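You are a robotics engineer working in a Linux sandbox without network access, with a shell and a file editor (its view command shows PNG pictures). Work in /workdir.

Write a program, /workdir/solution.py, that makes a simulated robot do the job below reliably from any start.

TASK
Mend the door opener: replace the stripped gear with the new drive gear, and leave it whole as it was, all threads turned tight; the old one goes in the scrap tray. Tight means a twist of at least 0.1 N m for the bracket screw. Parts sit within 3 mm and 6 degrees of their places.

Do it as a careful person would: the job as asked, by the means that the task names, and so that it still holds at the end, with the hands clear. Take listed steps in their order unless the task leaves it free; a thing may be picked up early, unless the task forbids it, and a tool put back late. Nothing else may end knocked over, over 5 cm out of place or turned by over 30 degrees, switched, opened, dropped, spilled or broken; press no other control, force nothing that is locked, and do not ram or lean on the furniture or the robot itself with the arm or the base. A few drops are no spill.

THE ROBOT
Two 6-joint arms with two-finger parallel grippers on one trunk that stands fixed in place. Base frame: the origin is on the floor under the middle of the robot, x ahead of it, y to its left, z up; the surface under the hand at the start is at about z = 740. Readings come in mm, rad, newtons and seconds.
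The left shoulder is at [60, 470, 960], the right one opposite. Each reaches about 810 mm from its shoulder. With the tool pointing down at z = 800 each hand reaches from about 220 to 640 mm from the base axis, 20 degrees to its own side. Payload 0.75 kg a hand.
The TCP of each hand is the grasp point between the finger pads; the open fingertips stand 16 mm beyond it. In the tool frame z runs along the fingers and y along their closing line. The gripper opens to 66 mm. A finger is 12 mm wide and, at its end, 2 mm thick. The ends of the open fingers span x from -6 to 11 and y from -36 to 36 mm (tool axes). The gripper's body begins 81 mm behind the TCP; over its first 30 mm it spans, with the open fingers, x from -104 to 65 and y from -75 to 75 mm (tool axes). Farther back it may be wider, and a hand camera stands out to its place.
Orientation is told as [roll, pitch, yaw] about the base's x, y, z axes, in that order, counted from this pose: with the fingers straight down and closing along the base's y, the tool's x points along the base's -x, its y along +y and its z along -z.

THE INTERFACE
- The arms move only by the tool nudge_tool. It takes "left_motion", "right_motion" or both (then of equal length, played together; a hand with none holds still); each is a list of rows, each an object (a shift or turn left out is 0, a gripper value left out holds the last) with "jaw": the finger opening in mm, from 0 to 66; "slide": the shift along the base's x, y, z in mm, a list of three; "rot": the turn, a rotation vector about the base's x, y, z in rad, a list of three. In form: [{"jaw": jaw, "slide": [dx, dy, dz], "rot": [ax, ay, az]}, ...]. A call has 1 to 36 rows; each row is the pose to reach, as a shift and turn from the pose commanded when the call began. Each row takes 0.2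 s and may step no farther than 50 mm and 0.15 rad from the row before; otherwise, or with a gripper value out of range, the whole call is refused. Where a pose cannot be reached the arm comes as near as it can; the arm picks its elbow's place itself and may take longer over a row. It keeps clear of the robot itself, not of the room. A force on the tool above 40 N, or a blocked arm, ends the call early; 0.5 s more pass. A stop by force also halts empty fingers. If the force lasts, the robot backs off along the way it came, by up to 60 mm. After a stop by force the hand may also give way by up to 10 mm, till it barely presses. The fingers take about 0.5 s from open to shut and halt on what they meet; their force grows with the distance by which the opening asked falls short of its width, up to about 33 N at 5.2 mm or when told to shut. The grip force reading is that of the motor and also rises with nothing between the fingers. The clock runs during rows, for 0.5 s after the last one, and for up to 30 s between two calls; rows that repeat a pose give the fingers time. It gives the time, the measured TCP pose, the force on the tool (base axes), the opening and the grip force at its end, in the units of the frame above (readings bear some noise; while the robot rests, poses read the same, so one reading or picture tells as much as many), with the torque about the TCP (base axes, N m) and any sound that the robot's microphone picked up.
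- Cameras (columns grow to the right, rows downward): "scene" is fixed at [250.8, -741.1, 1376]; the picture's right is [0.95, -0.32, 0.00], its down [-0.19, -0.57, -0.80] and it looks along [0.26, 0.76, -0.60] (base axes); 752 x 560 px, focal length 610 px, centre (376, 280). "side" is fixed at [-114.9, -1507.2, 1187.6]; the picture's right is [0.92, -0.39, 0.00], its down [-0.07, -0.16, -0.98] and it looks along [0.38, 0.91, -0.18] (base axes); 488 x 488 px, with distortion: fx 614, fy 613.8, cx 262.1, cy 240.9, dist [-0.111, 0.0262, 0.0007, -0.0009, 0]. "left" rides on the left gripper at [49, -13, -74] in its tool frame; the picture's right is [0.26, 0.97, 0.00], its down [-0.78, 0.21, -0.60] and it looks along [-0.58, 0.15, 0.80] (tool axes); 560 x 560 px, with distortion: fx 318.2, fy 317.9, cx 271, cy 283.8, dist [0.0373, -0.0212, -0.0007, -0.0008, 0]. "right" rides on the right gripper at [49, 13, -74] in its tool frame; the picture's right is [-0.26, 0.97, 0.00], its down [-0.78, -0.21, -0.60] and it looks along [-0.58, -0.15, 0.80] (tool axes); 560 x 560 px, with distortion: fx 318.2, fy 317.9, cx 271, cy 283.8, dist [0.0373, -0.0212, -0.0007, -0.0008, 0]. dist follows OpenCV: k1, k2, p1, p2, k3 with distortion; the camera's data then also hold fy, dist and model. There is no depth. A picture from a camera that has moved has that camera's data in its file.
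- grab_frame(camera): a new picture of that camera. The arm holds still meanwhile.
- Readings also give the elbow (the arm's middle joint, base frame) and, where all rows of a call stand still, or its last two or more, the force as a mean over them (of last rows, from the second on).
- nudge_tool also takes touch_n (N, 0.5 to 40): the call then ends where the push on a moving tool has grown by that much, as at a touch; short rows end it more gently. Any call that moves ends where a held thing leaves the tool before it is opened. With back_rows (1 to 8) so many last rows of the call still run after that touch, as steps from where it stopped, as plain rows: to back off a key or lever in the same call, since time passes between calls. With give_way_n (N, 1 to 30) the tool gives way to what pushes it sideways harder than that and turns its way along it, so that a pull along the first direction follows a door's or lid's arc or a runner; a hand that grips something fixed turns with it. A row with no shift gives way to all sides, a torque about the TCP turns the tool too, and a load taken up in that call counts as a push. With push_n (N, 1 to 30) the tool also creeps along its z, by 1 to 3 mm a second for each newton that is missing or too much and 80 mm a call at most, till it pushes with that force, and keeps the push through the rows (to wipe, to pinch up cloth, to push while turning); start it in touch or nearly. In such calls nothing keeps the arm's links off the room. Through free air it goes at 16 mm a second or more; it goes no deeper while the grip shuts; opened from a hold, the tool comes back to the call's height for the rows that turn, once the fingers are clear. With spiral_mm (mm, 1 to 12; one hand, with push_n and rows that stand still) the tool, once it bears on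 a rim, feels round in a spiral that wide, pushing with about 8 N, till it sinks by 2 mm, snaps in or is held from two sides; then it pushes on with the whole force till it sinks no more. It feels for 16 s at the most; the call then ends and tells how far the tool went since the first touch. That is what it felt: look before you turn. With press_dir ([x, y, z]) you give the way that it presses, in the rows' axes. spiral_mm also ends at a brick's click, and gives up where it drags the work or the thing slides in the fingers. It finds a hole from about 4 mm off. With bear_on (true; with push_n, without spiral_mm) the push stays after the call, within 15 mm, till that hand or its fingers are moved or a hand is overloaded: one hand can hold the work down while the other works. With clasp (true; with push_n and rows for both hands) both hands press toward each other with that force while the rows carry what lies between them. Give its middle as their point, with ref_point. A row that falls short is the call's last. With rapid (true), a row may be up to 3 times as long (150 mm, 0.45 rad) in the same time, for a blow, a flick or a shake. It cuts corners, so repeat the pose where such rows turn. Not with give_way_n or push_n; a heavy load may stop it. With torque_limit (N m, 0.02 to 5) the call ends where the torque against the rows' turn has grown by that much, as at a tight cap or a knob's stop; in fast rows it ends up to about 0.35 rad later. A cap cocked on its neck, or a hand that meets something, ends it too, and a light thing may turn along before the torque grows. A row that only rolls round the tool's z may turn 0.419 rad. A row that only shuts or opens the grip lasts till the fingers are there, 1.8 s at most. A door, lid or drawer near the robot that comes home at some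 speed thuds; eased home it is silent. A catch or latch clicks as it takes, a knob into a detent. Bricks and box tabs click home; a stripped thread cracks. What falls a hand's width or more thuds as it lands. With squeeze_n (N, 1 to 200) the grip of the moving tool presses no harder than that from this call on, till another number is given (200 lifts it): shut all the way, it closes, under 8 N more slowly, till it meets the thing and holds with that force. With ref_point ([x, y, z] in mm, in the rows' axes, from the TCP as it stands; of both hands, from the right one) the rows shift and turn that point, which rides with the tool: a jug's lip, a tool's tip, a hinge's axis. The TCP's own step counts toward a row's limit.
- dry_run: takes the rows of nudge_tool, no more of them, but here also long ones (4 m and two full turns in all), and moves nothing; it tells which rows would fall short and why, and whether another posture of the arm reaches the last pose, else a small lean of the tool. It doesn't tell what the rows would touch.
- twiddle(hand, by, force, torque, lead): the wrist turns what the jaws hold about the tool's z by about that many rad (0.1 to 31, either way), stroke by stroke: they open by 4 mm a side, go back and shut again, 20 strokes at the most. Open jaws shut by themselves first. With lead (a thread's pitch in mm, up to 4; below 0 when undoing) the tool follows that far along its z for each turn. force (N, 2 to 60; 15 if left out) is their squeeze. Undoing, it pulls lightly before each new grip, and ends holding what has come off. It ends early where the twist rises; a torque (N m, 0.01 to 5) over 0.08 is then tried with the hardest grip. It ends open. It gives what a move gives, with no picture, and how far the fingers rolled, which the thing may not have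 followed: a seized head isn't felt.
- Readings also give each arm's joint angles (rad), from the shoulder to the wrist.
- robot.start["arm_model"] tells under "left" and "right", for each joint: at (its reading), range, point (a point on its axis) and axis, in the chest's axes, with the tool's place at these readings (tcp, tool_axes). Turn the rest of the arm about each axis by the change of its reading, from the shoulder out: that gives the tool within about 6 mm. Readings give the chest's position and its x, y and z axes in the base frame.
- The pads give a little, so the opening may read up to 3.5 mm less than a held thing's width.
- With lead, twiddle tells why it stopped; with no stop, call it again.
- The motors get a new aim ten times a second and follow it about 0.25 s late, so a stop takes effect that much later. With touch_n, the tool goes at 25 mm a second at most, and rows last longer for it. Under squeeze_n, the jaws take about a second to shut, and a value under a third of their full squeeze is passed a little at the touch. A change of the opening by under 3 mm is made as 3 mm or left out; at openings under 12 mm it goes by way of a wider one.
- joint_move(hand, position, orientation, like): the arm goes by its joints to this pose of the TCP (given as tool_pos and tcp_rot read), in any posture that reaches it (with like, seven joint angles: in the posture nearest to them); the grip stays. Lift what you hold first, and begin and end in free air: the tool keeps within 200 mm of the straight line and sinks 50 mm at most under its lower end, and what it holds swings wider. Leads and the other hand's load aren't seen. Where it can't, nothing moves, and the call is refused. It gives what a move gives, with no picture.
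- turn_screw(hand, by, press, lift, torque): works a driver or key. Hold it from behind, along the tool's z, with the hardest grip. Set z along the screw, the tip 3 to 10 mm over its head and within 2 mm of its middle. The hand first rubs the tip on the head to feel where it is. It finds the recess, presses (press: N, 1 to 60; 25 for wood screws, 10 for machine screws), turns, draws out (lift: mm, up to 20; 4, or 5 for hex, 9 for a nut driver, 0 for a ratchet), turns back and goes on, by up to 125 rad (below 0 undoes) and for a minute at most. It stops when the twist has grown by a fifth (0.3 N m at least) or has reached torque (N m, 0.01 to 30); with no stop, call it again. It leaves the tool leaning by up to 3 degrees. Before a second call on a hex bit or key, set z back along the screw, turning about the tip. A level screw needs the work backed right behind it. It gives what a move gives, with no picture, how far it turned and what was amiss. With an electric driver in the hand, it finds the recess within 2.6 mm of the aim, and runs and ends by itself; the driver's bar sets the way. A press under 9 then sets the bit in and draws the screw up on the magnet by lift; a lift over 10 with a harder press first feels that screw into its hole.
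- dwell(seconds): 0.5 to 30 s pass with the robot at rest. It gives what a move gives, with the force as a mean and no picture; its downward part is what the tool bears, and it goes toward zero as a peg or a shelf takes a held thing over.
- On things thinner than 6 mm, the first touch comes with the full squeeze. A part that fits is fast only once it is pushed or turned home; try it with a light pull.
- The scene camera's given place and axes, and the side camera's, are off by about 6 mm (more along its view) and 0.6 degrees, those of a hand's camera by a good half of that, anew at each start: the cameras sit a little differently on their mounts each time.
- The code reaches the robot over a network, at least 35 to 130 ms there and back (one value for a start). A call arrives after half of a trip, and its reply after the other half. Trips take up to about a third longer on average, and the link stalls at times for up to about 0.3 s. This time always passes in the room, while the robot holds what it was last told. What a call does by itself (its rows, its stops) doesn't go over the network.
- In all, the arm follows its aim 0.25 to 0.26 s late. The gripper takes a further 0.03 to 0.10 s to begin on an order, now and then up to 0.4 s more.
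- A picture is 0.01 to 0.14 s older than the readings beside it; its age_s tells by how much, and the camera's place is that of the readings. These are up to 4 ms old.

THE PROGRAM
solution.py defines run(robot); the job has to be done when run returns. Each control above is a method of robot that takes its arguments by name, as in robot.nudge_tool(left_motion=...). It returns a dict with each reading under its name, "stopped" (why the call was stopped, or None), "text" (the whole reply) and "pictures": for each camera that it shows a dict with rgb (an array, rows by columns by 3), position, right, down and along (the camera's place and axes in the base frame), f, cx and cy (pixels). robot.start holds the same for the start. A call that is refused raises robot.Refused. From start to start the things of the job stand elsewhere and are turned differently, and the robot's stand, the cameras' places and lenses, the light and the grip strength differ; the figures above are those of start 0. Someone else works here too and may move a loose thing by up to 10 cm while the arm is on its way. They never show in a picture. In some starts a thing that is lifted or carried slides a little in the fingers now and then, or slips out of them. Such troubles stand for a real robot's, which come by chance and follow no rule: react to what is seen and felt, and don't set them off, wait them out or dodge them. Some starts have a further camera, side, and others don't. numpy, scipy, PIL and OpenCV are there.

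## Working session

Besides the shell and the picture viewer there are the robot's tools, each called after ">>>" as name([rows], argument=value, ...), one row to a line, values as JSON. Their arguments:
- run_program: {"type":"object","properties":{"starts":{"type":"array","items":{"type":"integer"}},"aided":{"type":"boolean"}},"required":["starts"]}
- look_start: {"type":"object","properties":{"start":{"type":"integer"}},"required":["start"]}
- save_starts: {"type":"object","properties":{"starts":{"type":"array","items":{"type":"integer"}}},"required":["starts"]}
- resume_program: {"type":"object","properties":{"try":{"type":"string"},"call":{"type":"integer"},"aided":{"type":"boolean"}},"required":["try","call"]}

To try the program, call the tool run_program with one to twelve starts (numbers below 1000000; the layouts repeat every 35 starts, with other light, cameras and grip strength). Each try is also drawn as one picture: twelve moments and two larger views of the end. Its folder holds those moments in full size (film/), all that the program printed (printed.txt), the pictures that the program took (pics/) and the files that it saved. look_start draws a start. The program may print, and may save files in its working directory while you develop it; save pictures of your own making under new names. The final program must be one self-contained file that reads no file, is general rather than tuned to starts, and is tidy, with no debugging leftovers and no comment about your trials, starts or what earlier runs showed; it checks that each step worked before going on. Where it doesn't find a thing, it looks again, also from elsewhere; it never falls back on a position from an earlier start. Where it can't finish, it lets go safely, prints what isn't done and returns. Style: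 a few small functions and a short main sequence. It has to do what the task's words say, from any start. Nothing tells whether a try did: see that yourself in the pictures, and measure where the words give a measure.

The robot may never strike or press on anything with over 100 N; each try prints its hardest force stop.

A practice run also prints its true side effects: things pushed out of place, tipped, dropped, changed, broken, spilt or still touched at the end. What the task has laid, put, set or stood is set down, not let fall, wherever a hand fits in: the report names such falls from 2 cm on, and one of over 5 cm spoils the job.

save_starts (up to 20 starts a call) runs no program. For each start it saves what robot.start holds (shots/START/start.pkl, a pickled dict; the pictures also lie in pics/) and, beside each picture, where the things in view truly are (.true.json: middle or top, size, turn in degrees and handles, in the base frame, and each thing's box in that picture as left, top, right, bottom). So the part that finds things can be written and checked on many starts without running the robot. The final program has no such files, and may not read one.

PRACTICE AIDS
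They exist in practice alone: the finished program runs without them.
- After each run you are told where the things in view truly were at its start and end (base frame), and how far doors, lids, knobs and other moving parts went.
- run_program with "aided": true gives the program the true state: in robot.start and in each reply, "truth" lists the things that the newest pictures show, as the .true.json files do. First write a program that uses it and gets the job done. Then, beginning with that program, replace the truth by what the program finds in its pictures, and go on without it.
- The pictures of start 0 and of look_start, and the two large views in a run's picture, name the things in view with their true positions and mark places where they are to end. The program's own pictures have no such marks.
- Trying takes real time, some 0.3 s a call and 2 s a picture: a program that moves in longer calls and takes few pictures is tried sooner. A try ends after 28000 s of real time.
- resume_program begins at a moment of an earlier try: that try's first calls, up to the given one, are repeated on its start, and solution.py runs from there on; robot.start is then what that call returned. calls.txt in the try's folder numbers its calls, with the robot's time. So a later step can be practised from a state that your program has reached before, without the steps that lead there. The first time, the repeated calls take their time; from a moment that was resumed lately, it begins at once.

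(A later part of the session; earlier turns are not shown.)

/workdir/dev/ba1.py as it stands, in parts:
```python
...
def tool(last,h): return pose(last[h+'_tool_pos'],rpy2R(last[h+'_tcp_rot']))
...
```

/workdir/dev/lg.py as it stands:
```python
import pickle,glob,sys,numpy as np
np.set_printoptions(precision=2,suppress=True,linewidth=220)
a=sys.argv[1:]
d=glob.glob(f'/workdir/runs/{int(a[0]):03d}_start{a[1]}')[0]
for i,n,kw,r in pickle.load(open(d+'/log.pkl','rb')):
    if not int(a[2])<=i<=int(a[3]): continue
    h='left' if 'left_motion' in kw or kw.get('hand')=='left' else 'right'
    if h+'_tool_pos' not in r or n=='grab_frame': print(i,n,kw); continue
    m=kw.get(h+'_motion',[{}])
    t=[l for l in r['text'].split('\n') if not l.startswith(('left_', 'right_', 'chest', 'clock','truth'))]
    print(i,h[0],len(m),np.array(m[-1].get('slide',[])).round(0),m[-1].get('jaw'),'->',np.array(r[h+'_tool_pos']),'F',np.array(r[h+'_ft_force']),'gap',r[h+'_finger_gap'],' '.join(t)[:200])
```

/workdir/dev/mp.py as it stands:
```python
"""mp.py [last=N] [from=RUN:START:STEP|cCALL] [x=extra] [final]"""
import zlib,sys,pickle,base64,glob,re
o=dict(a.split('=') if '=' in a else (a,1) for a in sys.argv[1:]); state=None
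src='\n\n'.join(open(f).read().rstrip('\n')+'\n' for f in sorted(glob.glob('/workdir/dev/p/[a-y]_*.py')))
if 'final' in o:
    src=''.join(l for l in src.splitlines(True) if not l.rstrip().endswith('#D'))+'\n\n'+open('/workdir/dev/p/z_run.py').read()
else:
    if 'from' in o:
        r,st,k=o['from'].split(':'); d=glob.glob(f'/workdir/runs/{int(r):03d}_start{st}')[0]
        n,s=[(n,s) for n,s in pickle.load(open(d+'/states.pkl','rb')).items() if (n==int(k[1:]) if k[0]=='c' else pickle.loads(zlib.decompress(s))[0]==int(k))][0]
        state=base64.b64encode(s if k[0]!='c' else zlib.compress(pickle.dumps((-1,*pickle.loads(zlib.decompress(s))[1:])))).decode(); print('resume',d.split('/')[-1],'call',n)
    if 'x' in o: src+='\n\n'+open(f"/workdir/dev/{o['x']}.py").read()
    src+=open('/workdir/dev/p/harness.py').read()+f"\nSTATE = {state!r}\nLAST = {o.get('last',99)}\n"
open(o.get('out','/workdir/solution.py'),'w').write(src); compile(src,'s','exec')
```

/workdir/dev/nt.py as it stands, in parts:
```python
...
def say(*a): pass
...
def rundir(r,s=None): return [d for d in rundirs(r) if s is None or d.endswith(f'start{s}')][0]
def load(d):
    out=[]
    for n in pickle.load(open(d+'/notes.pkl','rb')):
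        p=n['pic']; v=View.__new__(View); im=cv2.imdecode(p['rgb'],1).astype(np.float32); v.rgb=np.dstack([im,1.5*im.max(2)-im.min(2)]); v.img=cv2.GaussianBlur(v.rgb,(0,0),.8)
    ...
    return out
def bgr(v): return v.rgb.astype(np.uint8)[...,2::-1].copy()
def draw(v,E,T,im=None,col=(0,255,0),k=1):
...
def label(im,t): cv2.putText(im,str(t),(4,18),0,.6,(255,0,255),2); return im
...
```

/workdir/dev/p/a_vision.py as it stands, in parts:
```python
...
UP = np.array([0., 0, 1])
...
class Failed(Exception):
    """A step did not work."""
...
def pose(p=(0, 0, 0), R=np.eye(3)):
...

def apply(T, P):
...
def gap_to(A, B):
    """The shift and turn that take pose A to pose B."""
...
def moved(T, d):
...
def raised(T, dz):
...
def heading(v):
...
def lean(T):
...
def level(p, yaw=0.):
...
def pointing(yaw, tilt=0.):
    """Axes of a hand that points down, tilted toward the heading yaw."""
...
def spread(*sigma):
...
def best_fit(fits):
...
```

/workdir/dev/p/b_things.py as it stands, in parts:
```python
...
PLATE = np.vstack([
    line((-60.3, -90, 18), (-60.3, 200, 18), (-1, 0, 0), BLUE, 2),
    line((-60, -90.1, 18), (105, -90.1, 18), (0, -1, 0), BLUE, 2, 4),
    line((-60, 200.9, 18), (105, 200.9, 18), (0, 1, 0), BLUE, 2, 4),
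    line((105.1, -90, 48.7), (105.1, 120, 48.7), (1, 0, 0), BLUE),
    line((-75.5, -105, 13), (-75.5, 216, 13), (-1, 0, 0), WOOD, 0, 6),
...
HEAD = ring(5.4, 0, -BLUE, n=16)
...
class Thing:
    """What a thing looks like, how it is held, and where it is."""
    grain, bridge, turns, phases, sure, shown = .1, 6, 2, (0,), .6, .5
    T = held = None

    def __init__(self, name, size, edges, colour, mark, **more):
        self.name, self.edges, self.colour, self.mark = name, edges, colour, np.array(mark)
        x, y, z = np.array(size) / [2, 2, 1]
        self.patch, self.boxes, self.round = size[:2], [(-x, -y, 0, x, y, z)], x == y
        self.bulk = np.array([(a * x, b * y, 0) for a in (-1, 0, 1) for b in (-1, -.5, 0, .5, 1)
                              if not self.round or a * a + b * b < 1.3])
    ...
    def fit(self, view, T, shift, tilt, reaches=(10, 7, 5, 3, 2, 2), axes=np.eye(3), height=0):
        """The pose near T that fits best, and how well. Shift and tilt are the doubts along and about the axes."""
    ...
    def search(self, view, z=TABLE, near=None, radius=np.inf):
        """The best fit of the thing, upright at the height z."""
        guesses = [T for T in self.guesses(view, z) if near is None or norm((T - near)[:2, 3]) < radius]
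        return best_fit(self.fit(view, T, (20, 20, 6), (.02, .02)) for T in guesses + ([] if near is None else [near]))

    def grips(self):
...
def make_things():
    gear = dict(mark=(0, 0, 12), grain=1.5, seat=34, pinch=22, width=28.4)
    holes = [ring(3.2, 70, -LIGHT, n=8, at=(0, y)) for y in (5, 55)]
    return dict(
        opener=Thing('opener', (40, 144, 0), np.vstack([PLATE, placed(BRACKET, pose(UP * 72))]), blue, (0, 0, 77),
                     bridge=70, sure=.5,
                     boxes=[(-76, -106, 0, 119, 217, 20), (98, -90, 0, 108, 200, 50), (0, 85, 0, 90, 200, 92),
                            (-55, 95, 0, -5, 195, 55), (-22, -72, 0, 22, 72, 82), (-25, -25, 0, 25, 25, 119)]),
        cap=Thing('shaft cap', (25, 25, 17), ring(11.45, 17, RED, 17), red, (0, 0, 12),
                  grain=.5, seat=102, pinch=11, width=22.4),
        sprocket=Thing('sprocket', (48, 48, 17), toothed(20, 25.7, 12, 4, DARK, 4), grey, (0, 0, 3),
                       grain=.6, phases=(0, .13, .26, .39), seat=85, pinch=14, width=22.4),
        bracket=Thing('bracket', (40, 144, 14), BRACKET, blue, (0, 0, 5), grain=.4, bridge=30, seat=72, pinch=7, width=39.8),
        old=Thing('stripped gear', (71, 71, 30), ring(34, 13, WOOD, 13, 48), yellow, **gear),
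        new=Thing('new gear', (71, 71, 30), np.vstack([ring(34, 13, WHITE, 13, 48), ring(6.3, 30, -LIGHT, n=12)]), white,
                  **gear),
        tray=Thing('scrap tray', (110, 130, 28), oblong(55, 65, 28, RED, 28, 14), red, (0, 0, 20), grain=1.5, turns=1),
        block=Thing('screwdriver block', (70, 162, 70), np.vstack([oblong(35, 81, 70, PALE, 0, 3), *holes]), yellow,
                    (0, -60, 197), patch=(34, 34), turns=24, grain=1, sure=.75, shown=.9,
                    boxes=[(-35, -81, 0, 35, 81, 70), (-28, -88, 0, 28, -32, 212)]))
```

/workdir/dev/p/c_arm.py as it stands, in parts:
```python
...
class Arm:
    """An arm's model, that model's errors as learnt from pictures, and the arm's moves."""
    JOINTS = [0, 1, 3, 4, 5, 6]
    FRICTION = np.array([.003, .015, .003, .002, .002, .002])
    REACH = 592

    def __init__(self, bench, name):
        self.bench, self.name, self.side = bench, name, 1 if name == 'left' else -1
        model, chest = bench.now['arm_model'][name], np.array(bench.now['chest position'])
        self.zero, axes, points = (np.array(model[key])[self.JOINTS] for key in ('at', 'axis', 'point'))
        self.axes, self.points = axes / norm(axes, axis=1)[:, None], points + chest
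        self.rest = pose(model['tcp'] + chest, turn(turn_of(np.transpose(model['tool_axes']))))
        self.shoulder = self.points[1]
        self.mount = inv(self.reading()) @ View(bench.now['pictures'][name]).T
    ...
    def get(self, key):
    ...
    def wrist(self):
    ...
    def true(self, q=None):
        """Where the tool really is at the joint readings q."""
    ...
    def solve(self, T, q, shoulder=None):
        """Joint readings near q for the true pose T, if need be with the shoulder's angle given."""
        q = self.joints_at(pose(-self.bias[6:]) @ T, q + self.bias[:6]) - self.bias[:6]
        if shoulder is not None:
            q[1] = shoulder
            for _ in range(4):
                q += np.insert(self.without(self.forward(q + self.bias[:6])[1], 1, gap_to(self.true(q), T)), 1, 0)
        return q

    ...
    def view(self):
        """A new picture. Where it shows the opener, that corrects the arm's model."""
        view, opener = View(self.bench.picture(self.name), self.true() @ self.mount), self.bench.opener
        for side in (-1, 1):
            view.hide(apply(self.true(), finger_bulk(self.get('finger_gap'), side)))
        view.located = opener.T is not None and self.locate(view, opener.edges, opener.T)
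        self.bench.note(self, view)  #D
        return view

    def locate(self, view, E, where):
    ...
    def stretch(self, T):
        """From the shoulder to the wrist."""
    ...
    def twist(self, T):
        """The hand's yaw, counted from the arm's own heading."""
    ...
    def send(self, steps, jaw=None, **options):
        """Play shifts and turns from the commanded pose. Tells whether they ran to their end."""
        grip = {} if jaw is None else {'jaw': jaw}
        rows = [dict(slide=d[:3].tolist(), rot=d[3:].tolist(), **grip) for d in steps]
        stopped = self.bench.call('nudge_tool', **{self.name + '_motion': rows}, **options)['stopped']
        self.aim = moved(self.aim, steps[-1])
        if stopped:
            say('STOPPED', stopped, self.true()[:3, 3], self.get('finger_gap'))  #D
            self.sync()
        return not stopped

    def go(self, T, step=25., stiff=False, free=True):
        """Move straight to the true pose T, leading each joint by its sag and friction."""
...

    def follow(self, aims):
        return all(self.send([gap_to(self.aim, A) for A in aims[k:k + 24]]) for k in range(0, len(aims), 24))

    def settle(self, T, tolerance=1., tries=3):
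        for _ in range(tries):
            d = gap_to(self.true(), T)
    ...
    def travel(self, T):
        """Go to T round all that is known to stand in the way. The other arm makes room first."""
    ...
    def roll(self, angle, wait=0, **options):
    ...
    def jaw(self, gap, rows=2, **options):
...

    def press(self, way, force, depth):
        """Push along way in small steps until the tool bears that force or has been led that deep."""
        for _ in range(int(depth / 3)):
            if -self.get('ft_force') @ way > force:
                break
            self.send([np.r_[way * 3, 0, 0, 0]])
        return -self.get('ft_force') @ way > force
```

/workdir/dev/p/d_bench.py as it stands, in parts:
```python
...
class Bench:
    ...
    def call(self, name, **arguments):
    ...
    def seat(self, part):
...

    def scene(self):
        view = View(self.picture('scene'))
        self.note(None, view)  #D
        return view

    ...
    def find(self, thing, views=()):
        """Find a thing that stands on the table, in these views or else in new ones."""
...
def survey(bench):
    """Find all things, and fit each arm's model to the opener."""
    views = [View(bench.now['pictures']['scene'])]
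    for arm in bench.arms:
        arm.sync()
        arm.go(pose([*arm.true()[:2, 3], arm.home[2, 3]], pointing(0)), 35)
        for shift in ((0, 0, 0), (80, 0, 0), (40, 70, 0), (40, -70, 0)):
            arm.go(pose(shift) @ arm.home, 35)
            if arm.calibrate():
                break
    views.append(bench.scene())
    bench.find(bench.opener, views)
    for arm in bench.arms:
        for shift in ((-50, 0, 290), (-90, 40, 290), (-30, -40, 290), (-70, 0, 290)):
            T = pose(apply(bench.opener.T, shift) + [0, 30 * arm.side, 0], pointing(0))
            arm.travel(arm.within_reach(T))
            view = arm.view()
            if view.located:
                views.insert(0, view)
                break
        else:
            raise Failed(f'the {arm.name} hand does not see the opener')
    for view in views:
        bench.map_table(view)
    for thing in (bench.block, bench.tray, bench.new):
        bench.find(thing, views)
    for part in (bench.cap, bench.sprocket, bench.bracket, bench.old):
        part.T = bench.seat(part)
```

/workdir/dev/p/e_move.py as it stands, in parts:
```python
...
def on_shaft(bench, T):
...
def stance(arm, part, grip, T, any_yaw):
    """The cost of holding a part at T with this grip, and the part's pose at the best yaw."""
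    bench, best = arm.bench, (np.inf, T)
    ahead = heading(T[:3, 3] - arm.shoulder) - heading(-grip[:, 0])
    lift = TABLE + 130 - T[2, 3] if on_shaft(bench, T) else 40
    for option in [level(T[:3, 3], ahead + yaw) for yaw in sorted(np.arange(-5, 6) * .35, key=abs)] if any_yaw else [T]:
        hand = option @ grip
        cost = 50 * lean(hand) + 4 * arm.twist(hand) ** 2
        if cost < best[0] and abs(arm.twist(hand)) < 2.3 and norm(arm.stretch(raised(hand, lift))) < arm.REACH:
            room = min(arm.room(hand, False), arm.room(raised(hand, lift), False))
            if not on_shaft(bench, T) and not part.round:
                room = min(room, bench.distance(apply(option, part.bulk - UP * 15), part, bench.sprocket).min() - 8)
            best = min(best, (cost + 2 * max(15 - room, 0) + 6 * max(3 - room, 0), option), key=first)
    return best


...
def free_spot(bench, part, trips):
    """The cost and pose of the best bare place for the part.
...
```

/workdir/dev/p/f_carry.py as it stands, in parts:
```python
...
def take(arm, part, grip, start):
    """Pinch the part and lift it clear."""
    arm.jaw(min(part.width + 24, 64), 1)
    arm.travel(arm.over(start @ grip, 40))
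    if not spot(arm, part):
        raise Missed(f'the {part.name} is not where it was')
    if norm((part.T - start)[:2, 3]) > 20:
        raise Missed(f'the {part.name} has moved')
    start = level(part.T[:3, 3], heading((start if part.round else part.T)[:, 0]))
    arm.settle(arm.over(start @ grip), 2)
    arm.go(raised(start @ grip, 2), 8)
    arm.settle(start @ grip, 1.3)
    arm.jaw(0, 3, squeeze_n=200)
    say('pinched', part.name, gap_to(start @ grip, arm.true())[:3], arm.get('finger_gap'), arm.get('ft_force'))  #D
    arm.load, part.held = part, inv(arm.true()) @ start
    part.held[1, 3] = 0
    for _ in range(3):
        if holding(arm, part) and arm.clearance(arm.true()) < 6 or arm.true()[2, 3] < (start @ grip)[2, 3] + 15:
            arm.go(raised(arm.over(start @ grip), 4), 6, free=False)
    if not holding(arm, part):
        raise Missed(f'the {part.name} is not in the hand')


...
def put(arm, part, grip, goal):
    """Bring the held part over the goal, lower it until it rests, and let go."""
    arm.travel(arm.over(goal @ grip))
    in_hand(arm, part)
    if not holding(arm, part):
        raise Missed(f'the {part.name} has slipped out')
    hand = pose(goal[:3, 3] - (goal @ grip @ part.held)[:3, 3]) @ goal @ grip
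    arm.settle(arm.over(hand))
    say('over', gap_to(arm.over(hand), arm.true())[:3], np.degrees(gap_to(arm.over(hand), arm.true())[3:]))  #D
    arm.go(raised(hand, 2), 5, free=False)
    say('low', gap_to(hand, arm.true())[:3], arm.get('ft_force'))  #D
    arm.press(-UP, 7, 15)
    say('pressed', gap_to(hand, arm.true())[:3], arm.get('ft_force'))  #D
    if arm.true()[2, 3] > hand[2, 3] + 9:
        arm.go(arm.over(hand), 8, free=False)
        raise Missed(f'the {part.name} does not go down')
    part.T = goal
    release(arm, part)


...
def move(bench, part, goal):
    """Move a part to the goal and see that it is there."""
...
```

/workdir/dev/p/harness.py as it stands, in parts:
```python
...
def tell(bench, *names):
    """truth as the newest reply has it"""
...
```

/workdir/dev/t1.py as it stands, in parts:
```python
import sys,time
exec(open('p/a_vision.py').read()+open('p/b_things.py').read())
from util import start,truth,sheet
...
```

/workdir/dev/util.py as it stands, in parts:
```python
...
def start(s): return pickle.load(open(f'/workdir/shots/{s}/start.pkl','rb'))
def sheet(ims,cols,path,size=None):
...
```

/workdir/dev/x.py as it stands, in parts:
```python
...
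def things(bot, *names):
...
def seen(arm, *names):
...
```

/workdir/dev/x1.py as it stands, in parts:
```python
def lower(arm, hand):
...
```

```bash
cd /workdir/dev; python3 lg.py 41 26 143 153; python3 -c "
from util import *
m=start(0)['arm_model']['left']; print(m['range'])"; python3 - <<'E'
import pickle
L=pickle.load(open('/workdir/runs/041_start26/log.pkl','rb'))
for i,n,kw,r in L:
    if i in (145,146,151): print(i,r['left_joint angles'],r['text'][:600], r.keys())
E
```

```text
143 l 2 [ -1.   0. -16.] None -> [456.5   8.5 890.4] F [-4.3  5.1  0. ] gap 22.1 left joints allow a turn about the tool's z of: [2.967, -2.967]
144 l 8 [ 2. -3. -0.] None -> [458.4   6.1 877.1] F [ 6.4 -6.9 -1. ] gap 22.1 left joints allow a turn about the tool's z of: [2.967, -2.967]
145 l 8 [  1.  -1. -13.] None -> [459.5   9.5 865.9] F [-3.4  5.2 -2. ] gap 22.1 left joints allow a turn about the tool's z of: [2.967, -2.967]
146 l 8 [ -1.  -2. -11.] None -> [462.4   4.1 869. ] F [ 2.8 -4.4  5.7] gap 22.1 left joints allow a turn about the tool's z of: [2.967, -2.967]
147 l 16 [-0.  0. -0.] None -> [459.4   1.9 868.8] F [-9.2 10.2  0. ] gap 22.1 left joints allow a turn about the tool's z of: [2.967, -2.967]
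148 l 8 [  1.   4. -15.] None -> [460.2   1.1 868.8] F [-2.7  2.7 11.7] gap 22.1 left joints allow a turn about the tool's z of: [2.967, -2.967]
149 l 16 [-0.  0.  0.] None -> [460.7   5.1 863.4] F [-7.   9.   8.9] gap 22.1 left joints allow a turn about the tool's z of: [2.967, -2.967]
150 l 8 [ 1. -4. 13.] None -> [462.3   2.8 868.3] F [ 4.4 -5.4  6.6] gap 22.1 left joints allow a turn about the tool's z of: [2.967, -2.967]
151 l 16 [-0.  0. -0.] None -> [461.5   5.9 854.5] F [ 4.  -4.1 -1.1] gap 22.1 left hand out of reach, approached as far as the arm can: row 2 (row 2: joint 2 at its end (1 is at the shoulder); short by 4.0 mm and 0.035 rad) left joints allow a turn about the tool's z of: [3.142
152 l 8 [ 1. -0. -9.] None -> [463.5   4.1 868.6] F [ 1.3 -0.8  4.5] gap 22.1 left hand out of reach, approached as far as the arm can: row 1 (row 1: joint 2 at its end (1 is at the shoulder); short by 4.0 mm and 0.052 rad) left joints allow a turn about the tool's z of: [3.142
153 l 16 [-0.  0.  0.] None -> [463.3   5.  868.8] F [ 0.1 -0.4  5.1] gap 22.1 left hand out of reach, approached as far as the arm can: row 1 (row 1: joint 2 at its end (1 is at the shoulder); short by 3.0 mm and 0.087 rad) left joints allow a turn about the tool's z of: [3.142
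[[-3.05433, 3.05433], [-1.81514, 1.22173], [0.0, 0.0], [0.03491, 3.10669], [-3.05433, 3.05433], [-1.8326, 2.19911], [-3.05433, 3.05433]]
145 [0.864, 1.079, 0.0, 0.44, -0.021, 1.536, -0.019] clock: 254.7
left_tool_pos: [459.5, 9.5, 865.9]
left_tcp_rot: [0.023, -0.089, -0.883]
left_ft_force: [-3.4, 5.2, -2.0]
left_moment: [0.09, 0.13, 0.01]
left_finger_gap: 22.1
left_gripper_force: 33.0
left_joint angles: [0.864, 1.079, 0.0, 0.44, -0.021, 1.536, -0.019]
left_elbow: [249.9, 248.1, 1048.9]
right_tool_pos: [302.5, -414.9, 1064.8]
right_tcp_rot: [-0.075, -0.024, 0.054]
right_ft_force: [-0.3, 0.1, -0.4]
right_moment: [-0.01, -0.01, 0.02]
right_finger_gap: 66.0
right_gripper_force: 0.1
right_joint angles: [0.286, -0.37, 0.0, 1.932, -0.079, 1.573, 0.232]
right_elbow: [8.9, -485.1, 1261.1] dict_keys(['stopped', 'text', 'clock', 'left_tool_pos', 'left_tcp_rot', 'left_ft_force', 'left_moment', 'left_finger_gap', 'left_gripper_force', 'left_joint angles', 'left_elbow', 'right_tool_pos', 'right_tcp_rot', 'right_ft_force', 'right_moment', 'right_finger_gap', 'right_gripper_force', 'right_joint angles', 'right_elbow', "left joints allow a turn about the tool's z of", 'chest position', 'chest axes', 'truth'])
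146 [0.866, 1.073, 0.0, 0.442, -0.023, 1.506, -0.019] clock: 256.9
left_tool_pos: [462.4, 4.1, 869.0]
left_tcp_rot: [0.026, -0.12, -0.887]
left_ft_force: [2.8, -4.4, 5.7]
left_moment: [0.16, 0.2, -0.03]
left_finger_gap: 22.1
left_gripper_force: 33.2
left_joint angles: [0.866, 1.073, 0.0, 0.442, -0.023, 1.506, -0.019]
left_elbow: [249.0, 247.1, 1051.0]
right_tool_pos: [302.5, -414.9, 1064.8]
right_tcp_rot: [-0.075, -0.024, 0.054]
right_ft_force: [-0.2, -0.2, 0.8]
right_moment: [0.02, -0.02, 0.01]
right_finger_gap: 66.0
right_gripper_force: 0.1
right_joint angles: [0.286, -0.37, 0.0, 1.932, -0.079, 1.573, 0.232]
right_elbow: [8.9, -485.1, 1261.1]
l dict_keys(['stopped', 'text', 'clock', 'left_tool_pos', 'left_tcp_rot', 'left_ft_force', 'left_moment', 'left_finger_gap', 'left_gripper_force', 'left_joint angles', 'left_elbow', 'right_tool_pos', 'right_tcp_rot', 'right_ft_force', 'right_moment', 'right_finger_gap', 'right_gripper_force', 'right_joint angles', 'right_elbow', "left joints allow a turn about the tool's z of", 'chest position', 'chest axes', 'truth'])
151 [0.867, 1.176, 0.0, 0.284, -0.031, 1.602, 0.082] clock: 270.2
left_tool_pos: [461.5, 5.9, 854.5]
left_tcp_rot: [0.024, -0.082, -0.783]
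left_ft_force: [4.0, -4.1, -1.1]
left_moment: [0.07, 0.12, -0.01]
left_finger_gap: 22.1
left_gripper_force: 32.7
left_joint angles: [0.867, 1.176, 0.0, 0.284, -0.031, 1.602, 0.082]
left_elbow: [254.1, 241.2, 1020.1]
left hand out of reach, approached as far as the arm can: row 2 (row 2: joint 2 at its end (1 is at the shoulder); short by 4.0 mm and 0.035 rad)
right_tool_pos: [302.5, -414.9, 1064.8]
right_tcp_rot: [-0.075, -0.024, 0.054]
right_ft_force: [0.1, 0.0, 0.4]
right_moment: [-0.01, -0.02, -0.02]
right dict_keys(['stopped', 'text', 'clock', 'left_tool_pos', 'left_tcp_rot', 'left_ft_force', 'left_moment', 'left_finger_gap', 'left_gripper_force', 'left_joint angles', 'left_elbow', 'left hand out of reach, approached as far as the arm can', 'right_tool_pos', 'right_tcp_rot', 'right_ft_force', 'right_moment', 'right_finger_gap', 'right_gripper_force', 'right_joint angles', 'right_elbow', "left joints allow a turn about the tool's z of", 'chest position', 'chest axes', 'truth'])
```

```bash
cd /workdir/dev; python3 - <<'E'
s=open('p/c_arm.py').read()
s=s.replace("""        if shoulder is not None:
            q[1] = shoulder
""","""        if shoulder is not None or q[1] > self.LOWEST:
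            q[1] = shoulder or self.LOWEST
""")
s=s.replace("    REACH = 592\n","    REACH, LOWEST = 592, 1.2\n")
s=s.replace("""        stopped = self.bench.call('nudge_tool', **{self.name + '_motion': rows}, **options)['stopped']
""","""        reply = self.bench.call('nudge_tool', **{self.name + '_motion': rows}, **options)
        stopped = reply['stopped'] or 'out of reach' in reply['text']
""")
s=s.replace("""    def follow(self, aims):
""","""    def follow(self, aims):
        d = gap_to(self.aim, aims[0])
        n = int(max(norm(d[:3]) / 45, norm(d[3:]) / .14)) + 1
        aims = [moved(self.aim, d * k / n) for k in range(1, n)] + aims
""")
s=s.replace("""view.located = opener.T is not None and self.locate(view, opener.edges, opener.T)""","""view.located = opener.T is not None and self.locate(view, self.bench.landmarks(), opener.T)""")
s=s.replace("""    def press(self, way""","""    def lower(self, T):
        \"\"\"Go down to T in short steps, and rock the load where it binds. Tells how far above T that ends.\"\"\"
        rock = 2
        for _ in range(18):
            height = (self.true() - T)[2, 3]
            if height < 2.5 or rock > 7:
                break
            self.go(raised(T, max(height - 15, -3)), 5, free=False)
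            say('   lower', gap_to(T, self.true())[:3], self.get('ft_force'))  #D
            if (self.true() - T)[2, 3] > max(height - 4, 4):
                rock, y = rock + .7, self.true()[:3, 1]
                self.send([np.r_[rock * (np.cross(y, UP) * np.sin(a) + .4 * y * np.sin(2 * a)),
                                 self.load.play * (UP * np.sin(2 * a) + .3 * y * np.sin(3 * a))]
                           for a in np.linspace(0, 2 * np.pi, 17)[1:]])
                say('    rock', gap_to(T, self.true())[:3], self.get('ft_force'))  #D
        return (self.true() - T)[2, 3]

    def press(self, way""")
open('p/c_arm.py','w').write(s)

s=open('p/b_things.py').read()
s=s.replace("grain, bridge, turns, phases, sure, shown = .1, 6, 2, (0,), .6, .5","grain, bridge, turns, phases, sure, shown, play = .1, 6, 2, (0,), .6, .5, .14")
s=s.replace("grain=.4, bridge=30, seat=72, pinch=7, width=39.8),","\n                      grain=.4, bridge=30, play=.02, seat=72, pinch=7, width=39.8),")
open('p/b_things.py','w').write(s)

s=open('p/d_bench.py').read()
s=s.replace("""    def scene(self):""","""    def landmarks(self):
        \"\"\"The opener's outline, with the bracket while that is on its seat.\"\"\"
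        fitted = self.bracket.T is None or norm(gap_to(self.bracket.T, self.seat(self.bracket))) < 1
        return self.opener.edges if fitted else PLATE

    def scene(self):""")
open('p/d_bench.py','w').write(s)

s=open('p/e_move.py').read()
s=s.replace("cost = 50 * lean(hand) + 4 * arm.twist(hand) ** 2","cost = 50 * lean(hand) + 4 * arm.twist(hand) ** 2 + .3 * max(norm(arm.stretch(hand)) - 565, 0)")
open('p/e_move.py','w').write(s)

s=open('p/f_carry.py').read()
s=s.replace("""    arm.load, part.held = part, inv(arm.true()) @ start
""","""    arm.load, part.held, part.T = part, inv(arm.true()) @ start, None
""")
s=s.replace("""    arm.go(raised(hand, 2), 5, free=False)
    say('low', gap_to(hand, arm.true())[:3], arm.get('ft_force'))  #D
    arm.press(-UP, 7, 15)
""","""    arm.lower(hand)
    arm.press(-UP, 7, 15)
""")
open('p/f_carry.py','w').write(s)
s=open('p/d_bench.py').read()
s=s.replace("""        fitted = self.bracket.T is None or norm(gap_to(self.bracket.T, self.seat(self.bracket))) < 1
        return self.opener.edges if fitted else PLATE
""","""        return self.opener.edges if self.bracket.T is not None and on_shaft(self, self.bracket.T) else PLATE
""")
s=s.replace("""    bench.find(bench.opener, views)
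""","""    bench.find(bench.opener, views)
    for part in (bench.cap, bench.sprocket, bench.bracket, bench.old):
        part.T = bench.seat(part)
""")
s=s.replace("""        bench.find(thing, views)
    for part in (bench.cap, bench.sprocket, bench.bracket, bench.old):
        part.T = bench.seat(part)
""","""        bench.find(thing, views)
""")
open('p/d_bench.py','w').write(s)
E
cat > p/g_screws.py <<'E'
# ---------------------------------------------------------------- turning a screw by hand

SCREWS = {'left': (0, 58, 80), 'right': (0, -58, 80)}
RISE, PITCH, STROKE = 6, .7, 2.8


def leaning(arm, p, reach=585):
    """The pose with the fingertips at p that leans outward no more than the arm's reach needs."""
    poses = [pose(p, pointing(heading(p - arm.shoulder), tilt)) @ pose((0, 0, -16)) for tilt in np.arange(0, .3, .01)]
    return next((T for T in poses if norm(arm.stretch(T)) < reach), poses[-1])


def spun(T, angle):
    return T @ level((0, 0, 0), angle)


def head_offset(arm, seated):
    """How far a screw's head is from its seated place, as seen from two sides; None if it is not seen."""
    T, doubt, shares = pose(seated + UP * RISE / 2), spread(1, 1, 4, .01, .01, .01), []
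    for angle in (-1.3, 1.3):
        arm.settle(spun(leaning(arm, seated + UP * 25), angle), 3)
        view = arm.view()
        T, good, doubt = fit(view, HEAD, T, T[:3, 3], doubt, reaches=(8, 5, 3, 2, 2))
        shares.append(good * view.located)
        say('  head', T[:3, 3] - seated, good, np.sqrt(np.diag(doubt))[:3]); tell(arm.bench, 'bracket screw')  #D
    return T[:3, 3] - seated if min(shares) > .5 else None


def stroke(arm, p, way):
    """Pinch a head with the fingertips at p and roll it, inward if way is 1. Tells whether the pinch held."""
    arm.jaw(21, 1)
    arm.go(spun(leaning(arm, p + UP * 9), arm.wrist()), free=False)
    arm.roll(-way * STROKE - arm.wrist())
    arm.go(spun(leaning(arm, p), arm.wrist()), 5, free=False)
    a = apply(arm.true(), (0, 0, 16)) - p  #D
    arm.roll(way * STROKE - arm.wrist(), wait=3, jaw=0)
    say('  stroke', a, apply(arm.true(), (0, 0, 16)) - p, arm.get('ft_force'), arm.get('finger_gap'))  #D
    return arm.get('finger_gap') > 8


def spin(bench, name, way):
    """Run a screw in to its seat (way 1) or out of its thread (way -1) with the fingers."""
    seated = apply(bench.opener.T, SCREWS[name])
    arm = min(bench.arms, key=lambda arm: norm(seated - arm.shoulder))
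    arm.jaw(30, 1)
    arm.travel(spun(leaning(arm, seated + UP * 25), -1.3))
    head_offset(arm, seated)
    arm.go(leaning(arm, seated + UP * 25))
    for _ in range(11):
        stroke(arm, seated - UP * 3.2, way)
    arm.jaw(30, 1)
    arm.go(spun(leaning(arm, seated + UP * 25), arm.wrist()), free=False)
    arm.roll(-1.3 - arm.wrist())
    head_offset(arm, seated)
E
cat > p/y_main.py <<'E'
def park(bench, part, *riders):
    """Set a part down on the bare table, where the riders can later be laid on it."""
    _, place = free_spot(bench, part, [(part, part.T, 0)] + [(rider, rider.T, 17) for rider in riders])
    if place is None:
        raise Failed(f'there is no room for the {part.name}')
    move(bench, part, place)


def lay_on(bench, part, base, height):
    move(bench, part, raised(base.T, height))


def refit(bench, part):
    move(bench, part, bench.seat(part))


def plan(bench):
    return [('find the things', survey),
            ('take off the cap', park, bench.cap),
            ('take off the sprocket', park, bench.sprocket, bench.bracket),
            ('undo the left screw', spin, 'left', -1),
            ('undo the right screw', spin, 'right', -1),
            ('take off the bracket', lay_on, bench.bracket, bench.sprocket, 17),
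            ('put the stripped gear in the tray', lay_on, bench.old, bench.tray, 4),
            ('fit the new gear', refit, bench.new),
            ('put the bracket back', refit, bench.bracket),
            ('run in the right screw', spin, 'right', 1),
            ('run in the left screw', spin, 'left', 1),
            ('put the sprocket back', refit, bench.sprocket),
            ('put the cap back', refit, bench.cap),
            ]
E
cat t3.py; python3 mp.py last=5
```

```text
import nt
from nt import *
import time
def mk(s):
    class R: pass
    r=R(); r.start=start(s); b=Bench(r); th=truth(s)
    c=th['shaft cap']['centre']; b.opener.T=level([c[0],c[1],740])
    b.new.T=level([*th['new drive gear']['centre'][:2],740])
    t=th['scrap tray inside']; b.tray.T=level([*t['top'][:2],740],np.radians(t['yaw']))
    t=th['screw block']; b.block.T=level([*t['centre'][:2],740],np.radians(t['yaw']+90))
    for p in (b.cap,b.sprocket,b.bracket,b.old): p.T=b.seat(p)
    b.map_table(View(r.start['pictures']['scene']))
    return b
def trip(b,part,goal):
    for k in range(3):
        arm,grip,A,B=choose(b,part,goal)
        part.held=inv(grip); a=arm.over(A@grip); arm.load=part; a=arm.over(A@grip); z=arm.over(B@grip)
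        stops=[a]+arm.route(a,z)
        room=min(arm.room(T) for P,Q in zip(stops,stops[1:]) for T in arm.between(P,Q,np.linspace(0,1,15)))
        arm.load=None; part.T=B
        cl=[arm.clearance(T@grip,False) for T in (A,B)]
        out.append('%s %s%.0f c%.0f'%(part.name[:3],arm.name[0],np.degrees(lean(grip)),min(*cl,room))+(' @%.0f,%.0f'%tuple(B[:2,3]) if not on_shaft(b,B) and part.name[:3] in('sha','spr','new') else ''))
        if norm((B-goal)[:3,3])<1: return
if __name__=='__main__':
  for s in (map(int,sys.argv[1:]) if sys.argv[1:] else range(35)):
    b=mk(s); out=[]; t0=time.time()
    try:
        trip(b,b.cap,free_spot(b,b.cap,[(b.cap,b.cap.T,0)])[1])
        trip(b,b.sprocket,free_spot(b,b.sprocket,[(b.sprocket,b.sprocket.T,0),(b.bracket,b.bracket.T,17)])[1])
        trip(b,b.bracket,raised(b.sprocket.T,17))
        trip(b,b.old,raised(b.tray.T,4))
        trip(b,b.new,b.seat(b.new))
    except Failed as e: out.append(str(e))
    print(s,b.opener.T[:2,3].astype(int),' | '.join(out),'%.0fs'%(time.time()-t0))
```

```bash
cd /workdir/dev; python3 - <<'E'
s=open('p/b_things.py').read()
s=s.replace("""        return best_fit(self.fit(view, T, (20, 20, 6), (.02, .02)) for T in guesses + ([] if near is None else [near]))
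""","""        if near is not None:
            guesses = [T for T in guesses if self.round or T[:2, 0] @ near[:2, 0] > 0] + [near]
        return best_fit(self.fit(view, T, (20, 20, 6), (.02, .02)) for T in guesses)
""")
open('p/b_things.py','w').write(s)
E
python3 t3.py 0 1 2 5 11 14 19 22 26 32; python3 mp.py last=9
```

```text
0 [450 -40] sha r4 c13 @330,-40 | spr r4 c11 @294,20 | bra r4 c13 | str r4 c9 | new l24 c14 2s
1 [450 -90] sha r0 c13 @330,-88 | spr r0 c11 @294,-28 | bra r0 c13 | str r0 c11 | new l0 c18 @270,92 | new r8 c12 3s
2 [450  60] sha l0 c13 @330,56 | spr l0 c11 @294,-4 | bra l0 c13 | str r28 c11 | new l24 c-2 1s
5 [400 -40] sha r0 c13 @282,-40 | spr r0 c11 @282,-160 | bra r0 c13 | str r0 c11 | new l12 c8 2s
11 [450 -90] sha r0 c13 @330,-88 | spr r0 c11 @294,20 | bra r0 c13 | str r0 c11 | new l32 c15 4s
14 [450  60] sha l0 c13 @330,56 | spr l0 c11 @294,-4 | bra l0 c13 | str r28 c11 | new l28 c14 2s
19 [450  60] sha l0 c13 @330,56 | spr l0 c11 @294,128 | bra l0 c13 | str r28 c11 | new l8 c3 5s
22 [ 450 -140] sha r0 c13 @330,-136 | spr r0 c11 @294,-76 | bra r0 c13 | str r0 c11 | new l0 c18 @294,56 | new r0 c12 2s
26 [450  10] sha l12 c13 @330,20 | spr l12 c11 @306,128 | bra l12 c13 | str r16 c10 | new l12 c9 2s
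32 [450  60] sha l0 c13 @330,56 | spr l0 c11 @294,128 | bra l0 c13 | str r32 c11 | new l12 c5 5s
```

>>> run_program(starts=[5,2], aided=true)

```text
start 5: the program ran to its end; ended at 591 s after 299 calls; force stops 0; side effects: none; picture: runs/042_start5/film.png
truly, at the start (base frame, mm): new drive gear middle [399.0, 272.0, 755.0], turned -113.0 degrees; bearing bracket middle [400.0, -40.0, 818.0], turned -90.0 degrees; chain sprocket middle [400.0, -40.0, 833.0], turned -90.0 degrees; bracket screw middle [400.0, 18.0, 811.0], turned -90.0 degrees; bracket screw middle [400.0, -98.0, 811.0], turned -90.0 degrees; shaft cap middle [400.0, -40.0, 851.0], turned -90.0 degrees; stripped gear middle [400.0, -40.0, 789.0], turned -90.0 degrees; scrap tray inside top [538.0, -281.0, 744.0], turned -7.0 degrees; cross screwdriver middle [424.0, -335.0, 848.0], turned -105.0 degrees; screw block middle [418.0, -272.0, 775.0], turned -87.0 degrees; scrap tray middle [538.0, -281.0, 754.0], turned -97.0 degrees
truly, at the end (base frame, mm): new drive gear middle [400.0, -40.0, 789.0], turned -111.0 degrees; bearing bracket middle [400.0, -39.0, 818.0], turned -90.0 degrees; chain sprocket middle [278.0, 47.0, 748.0], turned -75.0 degrees; bracket screw middle [400.0, 18.0, 817.0], turned 131.0 degrees; bracket screw middle [400.0, -98.0, 817.0], turned 179.0 degrees; shaft cap middle [290.0, -63.0, 748.0], turned -81.0 degrees; stripped gear middle [539.0, -279.0, 759.0], turned -160.0 degrees; scrap tray inside top [538.0, -281.0, 744.0], turned -7.0 degrees; screw block middle [418.0, -272.0, 775.0], turned -87.0 degrees; cross screwdriver middle [424.0, -335.0, 848.0], turned -105.0 degrees; scrap tray middle [538.0, -281.0, 754.0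], turned -97.0 degrees; leaflet middle [774.0, -42.0, 873.0], turned -91.0 degrees
 299   590 ## end 9 cpu 9.35

start 2: the program ran to its end; ended at 595 s after 315 calls; force stops 0; side effects: none; picture: runs/042_start2/film.png
truly, at the start (base frame, mm): new drive gear middle [603.0, 124.0, 755.0], turned 151.0 degrees; bearing bracket middle [450.0, 60.0, 818.0], turned -90.0 degrees; chain sprocket middle [450.0, 60.0, 833.0], turned -90.0 degrees; bracket screw middle [450.0, 118.0, 811.0], turned -90.0 degrees; bracket screw middle [450.0, 2.0, 811.0], turned -90.0 degrees; shaft cap middle [450.0, 60.0, 851.0], turned -90.0 degrees; stripped gear middle [450.0, 60.0, 789.0], turned -90.0 degrees; scrap tray inside top [627.0, -147.0, 744.0], turned 11.0 degrees; cross screwdriver middle [332.0, -287.0, 848.0], turned -124.0 degrees; screw block middle [346.0, -225.0, 775.0], turned -106.0 degrees; scrap tray middle [627.0, -147.0, 754.0], turned -79.0 degrees
truly, at the end (base frame, mm): new drive gear middle [450.0, 60.0, 789.0], turned 96.0 degrees; bearing bracket middle [450.0, 59.0, 818.0], turned -90.0 degrees; chain sprocket middle [311.0, -22.0, 748.0], turned -106.0 degrees; bracket screw middle [450.0, 118.0, 817.0], turned 155.0 degrees; bracket screw middle [450.0, 2.0, 817.0], turned 139.0 degrees; shaft cap middle [336.0, 62.0, 748.0], turned -100.0 degrees; stripped gear middle [642.0, -150.0, 759.0], turned -113.0 degrees; scrap tray inside top [627.0, -147.0, 744.0], turned 11.0 degrees; cross screwdriver middle [332.0, -287.0, 848.0], turned -124.0 degrees; scrap tray middle [627.0, -147.0, 754.0], turned -79.0 degrees; screw block middle [346.0, -225.0, 775.0], turned -106.0 degrees; leaflet middle [808.0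, 171.0, 873.0], turned -101.0 degrees
 315   595 ## end 9 cpu 9.92
```

```bash
cd /workdir/dev; grep -v "route\|locate" ../runs/042_start2/say.txt | cut -c1-170 | awk '/## 3/{f=1} f' | grep -v "lower" | head -120
```

```text
  56    86 ## 3 undo the left screw
  61    96   head [-0.49 -0.43 -0.8 ] 1.00 [0.54 0.59 1.72]
  61    96    * bracket screw [450.0, 118.0, 811.0] -90.00 0
  61    96    * bracket screw [450.0, 2.0, 811.0] -90.00 0
  64   102   head [ 0.08  0.33 -2.95] 1.00 [0.17 0.17 0.37]
  64   102    * bracket screw [450.0, 118.0, 811.0] -90.00 0
  64   102    * bracket screw [450.0, 2.0, 811.0] -90.00 0
  70   116   stroke [-0.14 -0.11  1.13] [0.12 0.34 1.62] [-2.2  2.1  6. ] 8.9
  75   128   stroke [ 0.42 -0.13  1.51] [0.28 0.04 1.82] [-3.6  3.4  4.3] 8.9
  80   140   stroke [ 0.29 -0.73  0.67] [ 0.21 -0.2   1.2 ] [-3.   3.2  3.7] 9.6
  85   151   stroke [-0.3   0.99 -0.9 ] [ 0.09  0.53 -0.15] [ 2.  -0.9  6.1] 9.6
  90   163   stroke [-0.04 -0.35  0.58] [0.12 0.27 1.12] [0.3 0.6 5. ] 9.6
  95   174   stroke [ 0.33 -1.3  -0.13] [ 0.39 -0.3   0.2 ] [ 2.4 -1.9  5.7] 9.6
 100   186   stroke [ 0.04 -0.44  0.44] [ 0.7  -0.15  1.2 ] [-1.2  0.3  6.5] 9.6
 105   198   stroke [ 0.49 -0.13 -0.22] [-0.04  1.22 -0.96] [-4.   4.7  3.8] 9.6
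 110   210   stroke [ 0.4  -0.56  0.99] [ 0.19 -0.28  0.02] [ 1.9 -2.8  2.8] 9.6
 115   222   stroke [ 0.99 -0.29  1.07] [-0.03 -0.44  0.81] [ 0.6 -0.2  3.4] 9.6
 120   233   stroke [-0.09  0.05  0.92] [-0.07  0.72 -0.04] [-2.6  3.7  5.1] 9.6
 125   238   head [-0.06  0.01  3.85] 1.00 [0.56 0.62 1.66]
 125   238    * bracket screw [450.0, 118.0, 817.0] 156.00 0
 125   238    * bracket screw [450.0, 2.0, 811.0] -90.00 0
 128   245   head [0.02 0.16 3.49] 1.00 [0.16 0.18 0.36]
 128   245    * bracket screw [450.0, 118.0, 817.0] 156.00 0
 128   245    * bracket screw [450.0, 2.0, 811.0] -90.00 0
 128   245 ## 4 undo the right screw
 134   257   head [-0.44 -0.26 -1.49] 1.00 [0.7 0.4 1.7]
 134   257    * bracket screw [450.0, 118.0, 817.0] 156.00 0
 134   257    * bracket screw [450.0, 2.0, 811.0] -90.00 0
 137   264   head [-0.12 -0.12 -2.21] 1.00 [0.17 0.17 0.36]
 137   264    * bracket screw [450.0, 118.0, 817.0] 156.00 0
 137   264    * bracket screw [450.0, 2.0, 811.0] -90.00 0
 143   278   stroke [-0.17  1.72  1.53] [-0.22  0.72  1.37] [-8.3 11.4  1.6] 8.9
 148   289   stroke [-0.07  0.99  1.45] [-0.24  0.43  1.76] [-8.6 10.8  2.7] 8.9
 153   301   stroke [ 0.57 -0.35  0.54] [ 0.32 -0.59  0.83] [-0.9  0.1  4.9] 9.6
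 158   313   stroke [-0.47  0.43  0.53] [0.22 0.19 0.27] [0.1 0.  8.4] 9.6
 163   324   stroke [0.14 1.31 1.72] [0.02 0.34 1.06] [-5.7  7.2  1.7] 9.2
 168   336   stroke [-0.1  -0.33  2.2 ] [ 0.27 -0.13  1.41] [-3.   3.5  2.5] 9.6
 173   348   stroke [-0.13  1.07  1.31] [0.38 0.19 0.94] [-5.3  6.2  4.9] 9.6
 178   359   stroke [-0.56  0.57  0.44] [0.24 0.63 0.46] [-5.5  6.9  2.1] 9.6
 183   371   stroke [ 0.88 -0.67  2.  ] [ 0.97 -0.88  2.21] [-4.4  6.7  2.8] 9.6
 188   383   stroke [ 0.92 -1.15  3.76] [ 0.62 -1.37  3.37] [-1.7  2.9  5.3] 9.6
 193   394   stroke [ 0.62 -0.26  1.69] [ 0.51 -0.26  1.63] [-3.   3.3  3.6] 9.6
 198   399   head [ 0.1  -0.21  4.04] 1.00 [0.73 0.42 1.62]
 198   399    * bracket screw [450.0, 118.0, 817.0] 156.00 0
 198   399    * bracket screw [450.0, 2.0, 817.0] 137.00 0
 201   406   head [ 0.08 -0.16  3.98] 1.00 [0.17 0.19 0.34]
 201   406    * bracket screw [450.0, 118.0, 817.0] 156.00 0
 201   406    * bracket screw [450.0, 2.0, 817.0] 137.00 0
 201   406 ## 5 take off the bracket
 201   406 choose bracket left cost 2.31 tilt 0.00 [(array([445.,  66., 812.]), np.float64(-0.76), 32), (array([306., -15., 758.]), np.float64(0.0), 50)]
 206   415 spot on shaft bracket [-0.   -0.18 -0.06] [-0.15  0.02 -0.03] 0.97
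 206   415    * bearing bracket [450.0, 60.0, 818.0] -90.00 0
 206   415    * bracket screw [450.0, 118.0, 817.0] 156.00 0
 206   415    * bracket screw [450.0, 2.0, 817.0] 137.00 0
 212   423 pinched bracket [-0.08 -0.38  0.05] 39.6 [-3.8  3.6  0.6]
 217   433 in hand bracket [ 0.74 -0.08 -0.5 ] [ 0.07 -0.13 -0.07] 0.95 at [304.72 -13.14 786.88] 39.6
 217   433    * bearing bracket [309.0, -20.0, 793.0] -63.00 0
 217   433    * bracket screw [283.0, 31.0, 786.0] -176.00 0
 217   433    * bracket screw [336.0, -72.0, 786.0] 164.00 0
 220   436 over [-1.26 -0.68 -0.37] [-0.46 -0.21 -0.06]
 224   442 pressed [ 0.81 -1.3  -1.27] [-4.   6.9  8.2]
 227   445 spot bracket [ 0.45 -1.11 -1.04] [ 0.04 -0.04 -0.13] 0.96
 227   445    * bearing bracket [311.0, -24.0, 763.0] -63.00 0
 227   445    * bracket screw [285.0, 28.0, 756.0] -177.00 0
 227   445    * bracket screw [338.0, -76.0, 756.0] 164.00 0
 227   445 ## 6 put the stripped gear in the tray
 227   445 choose stripped gear right cost 49.00 tilt 28.07 [(array([445.,  66., 774.]), np.float64(0.0), 17), (array([ 634., -146.,  744.]), np.float64(0.0), 40)]
 231   455 spot on shaft stripped gear [-0.2   0.31 -0.09] [ 0.01  0.01 -0.  ] 0.87
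 231   455    * stripped gear [450.0, 60.0, 789.0] -90.00 0
 235   462 pinched stripped gear [0.4  0.95 0.53] 28.5 [-0.1  0.6  7.4]
 239   473 in hand stripped gear [ 1.33 -0.05 -1.97] [ 0.    0.51 -0.  ] 0.52 at [ 630.32 -147.74  779.39] 28.5
 239   473    * stripped gear [636.0, -153.0, 793.0] -113.00 0
 242   476 over [-1.75 -0.48 -2.81] [ 0.42 -0.68 -0.03]
 247   482 pressed [2.56 1.46 0.84] [-10.8  -6.2   8.1]
 250   486 spot stripped gear [ 8.64  4.12 -2.6 ] [-0.03  0.2  -0.  ] 0.73
 250   486    * stripped gear [642.0, -150.0, 759.0] -113.00 0
 250   486 ## 7 fit the new gear
 250   486 spot new gear 84.70 [306. 140. 740.]
 250   486 choose new gear left cost 66.04 tilt 20.05 [(array([599., 129., 740.]), np.float64(0.78), 5), (array([445.,  66., 774.]), np.float64(0.0), 14)]
 255   497 spot new gear [-1.54  1.04  2.42] [-0.04  0.   -0.  ] 0.81
 261   504 pinched new gear [-0.93 -0.15 -1.35] 28.9 [ 9.8 -6.9  0.3]
 265   513 in hand new gear [-6.38  0.03 -0.39] [ 0.    0.93 -0.  ] 0.55 at [451.63  59.27 876.12] 28.9
 267   515 over [-0.46  0.26 -0.9 ] [-0.19 -0.12  0.18]
 276   536     rock [ 2.69 -1.59  3.9 ] [-2.1  3.9  6.4]
 286   554 pressed [ 3.04 -1.6   3.86] [-3.2  3.4  8.7]
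 289   558 spot on shaft new gear [ 0.25 -1.21 -0.82] [ 0.04  0.01 -0.  ] 0.65
 289   558 ## 8 put the bracket back
 289   558 choose bracket left cost 2.31 tilt 0.00 [(array([306., -16., 757.]), np.float64(-0.0), 50), (array([445.,  66., 812.]), np.float64(-0.76), 32)]
 294   564 spot bracket [-0.86 -1.28 -0.24] [-0.11  0.03  0.01] 0.96
 294   564    * bearing bracket [311.0, -24.0, 763.0] -63.00 0
 294   564    * bracket screw [285.0, 28.0, 756.0] -177.00 0
 294   564    * bracket screw [338.0, -76.0, 756.0] 164.00 0
 300   572 pinched bracket [-0.34  0.03  0.34] 39.6 [ 2.4 -4.3  0.3]
 305   580 in hand bracket [ 0.08 -0.03  0.48] [ 0.05 -0.33  0.01] 0.95 at [447.34  65.74 873.78] 39.6
 305   580    * bearing bracket [452.0, 60.0, 880.0] -90.00 0
 305   580    * bracket screw [452.0, 117.0, 873.0] 155.00 0
 305   580    * bracket screw [453.0, 1.0, 872.0] 137.00 0
 306   582 over [-0.41  0.26 -1.24] [ 0.29 -0.03  0.09]
 312   592 pressed [ 0.59 -0.26  0.06] [ 1.1 -2.1 11.3]
 315   595 spot on shaft bracket [ 0.09 -0.22 -0.03] [-0.15  0.02 -0.14] 0.97
 315   595    * bearing bracket [450.0, 59.0, 818.0] -90.00 0
 315   595    * bracket screw [450.0, 118.0, 817.0] 155.00 0
 315   595    * bracket screw [450.0, 2.0, 817.0] 139.00 0
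 315   595 ## end 9 cpu 9.92
```

```bash
cd /workdir/dev; cat > v2.py <<'E'
"""v2.py run:start:call ... whole pictures with all known outlines"""
from nt import *
ims=[]; th=make_things(); cache={}
for a in sys.argv[1:]:
    r,s,n=map(int,a.split(':')); d=rundir(r,s)
    if d not in cache: cache[d]=load(d)
    v=[v for v in cache[d] if v.n>=n][0]; im=bgr(v)
    for k,(T,held) in v.things.items():
        if T is None and held is not None and v.tool is not None: T=v.tool@held
        if T is not None: draw(v,th[k].edges[::2],T,im,(0,255,0) if k!='opener' else (255,255,0))
    ims.append(label(cv2.resize(im,(480,480*im.shape[0]//im.shape[1]),interpolation=cv2.INTER_AREA),f'{s}:{v.n}'))
sheet(ims,min(len(ims),4),'/workdir/dev/a.png')
E
python3 v2.py 42:2:239 42:2:265 42:2:217 42:2:305
```

```text
(no output)
```

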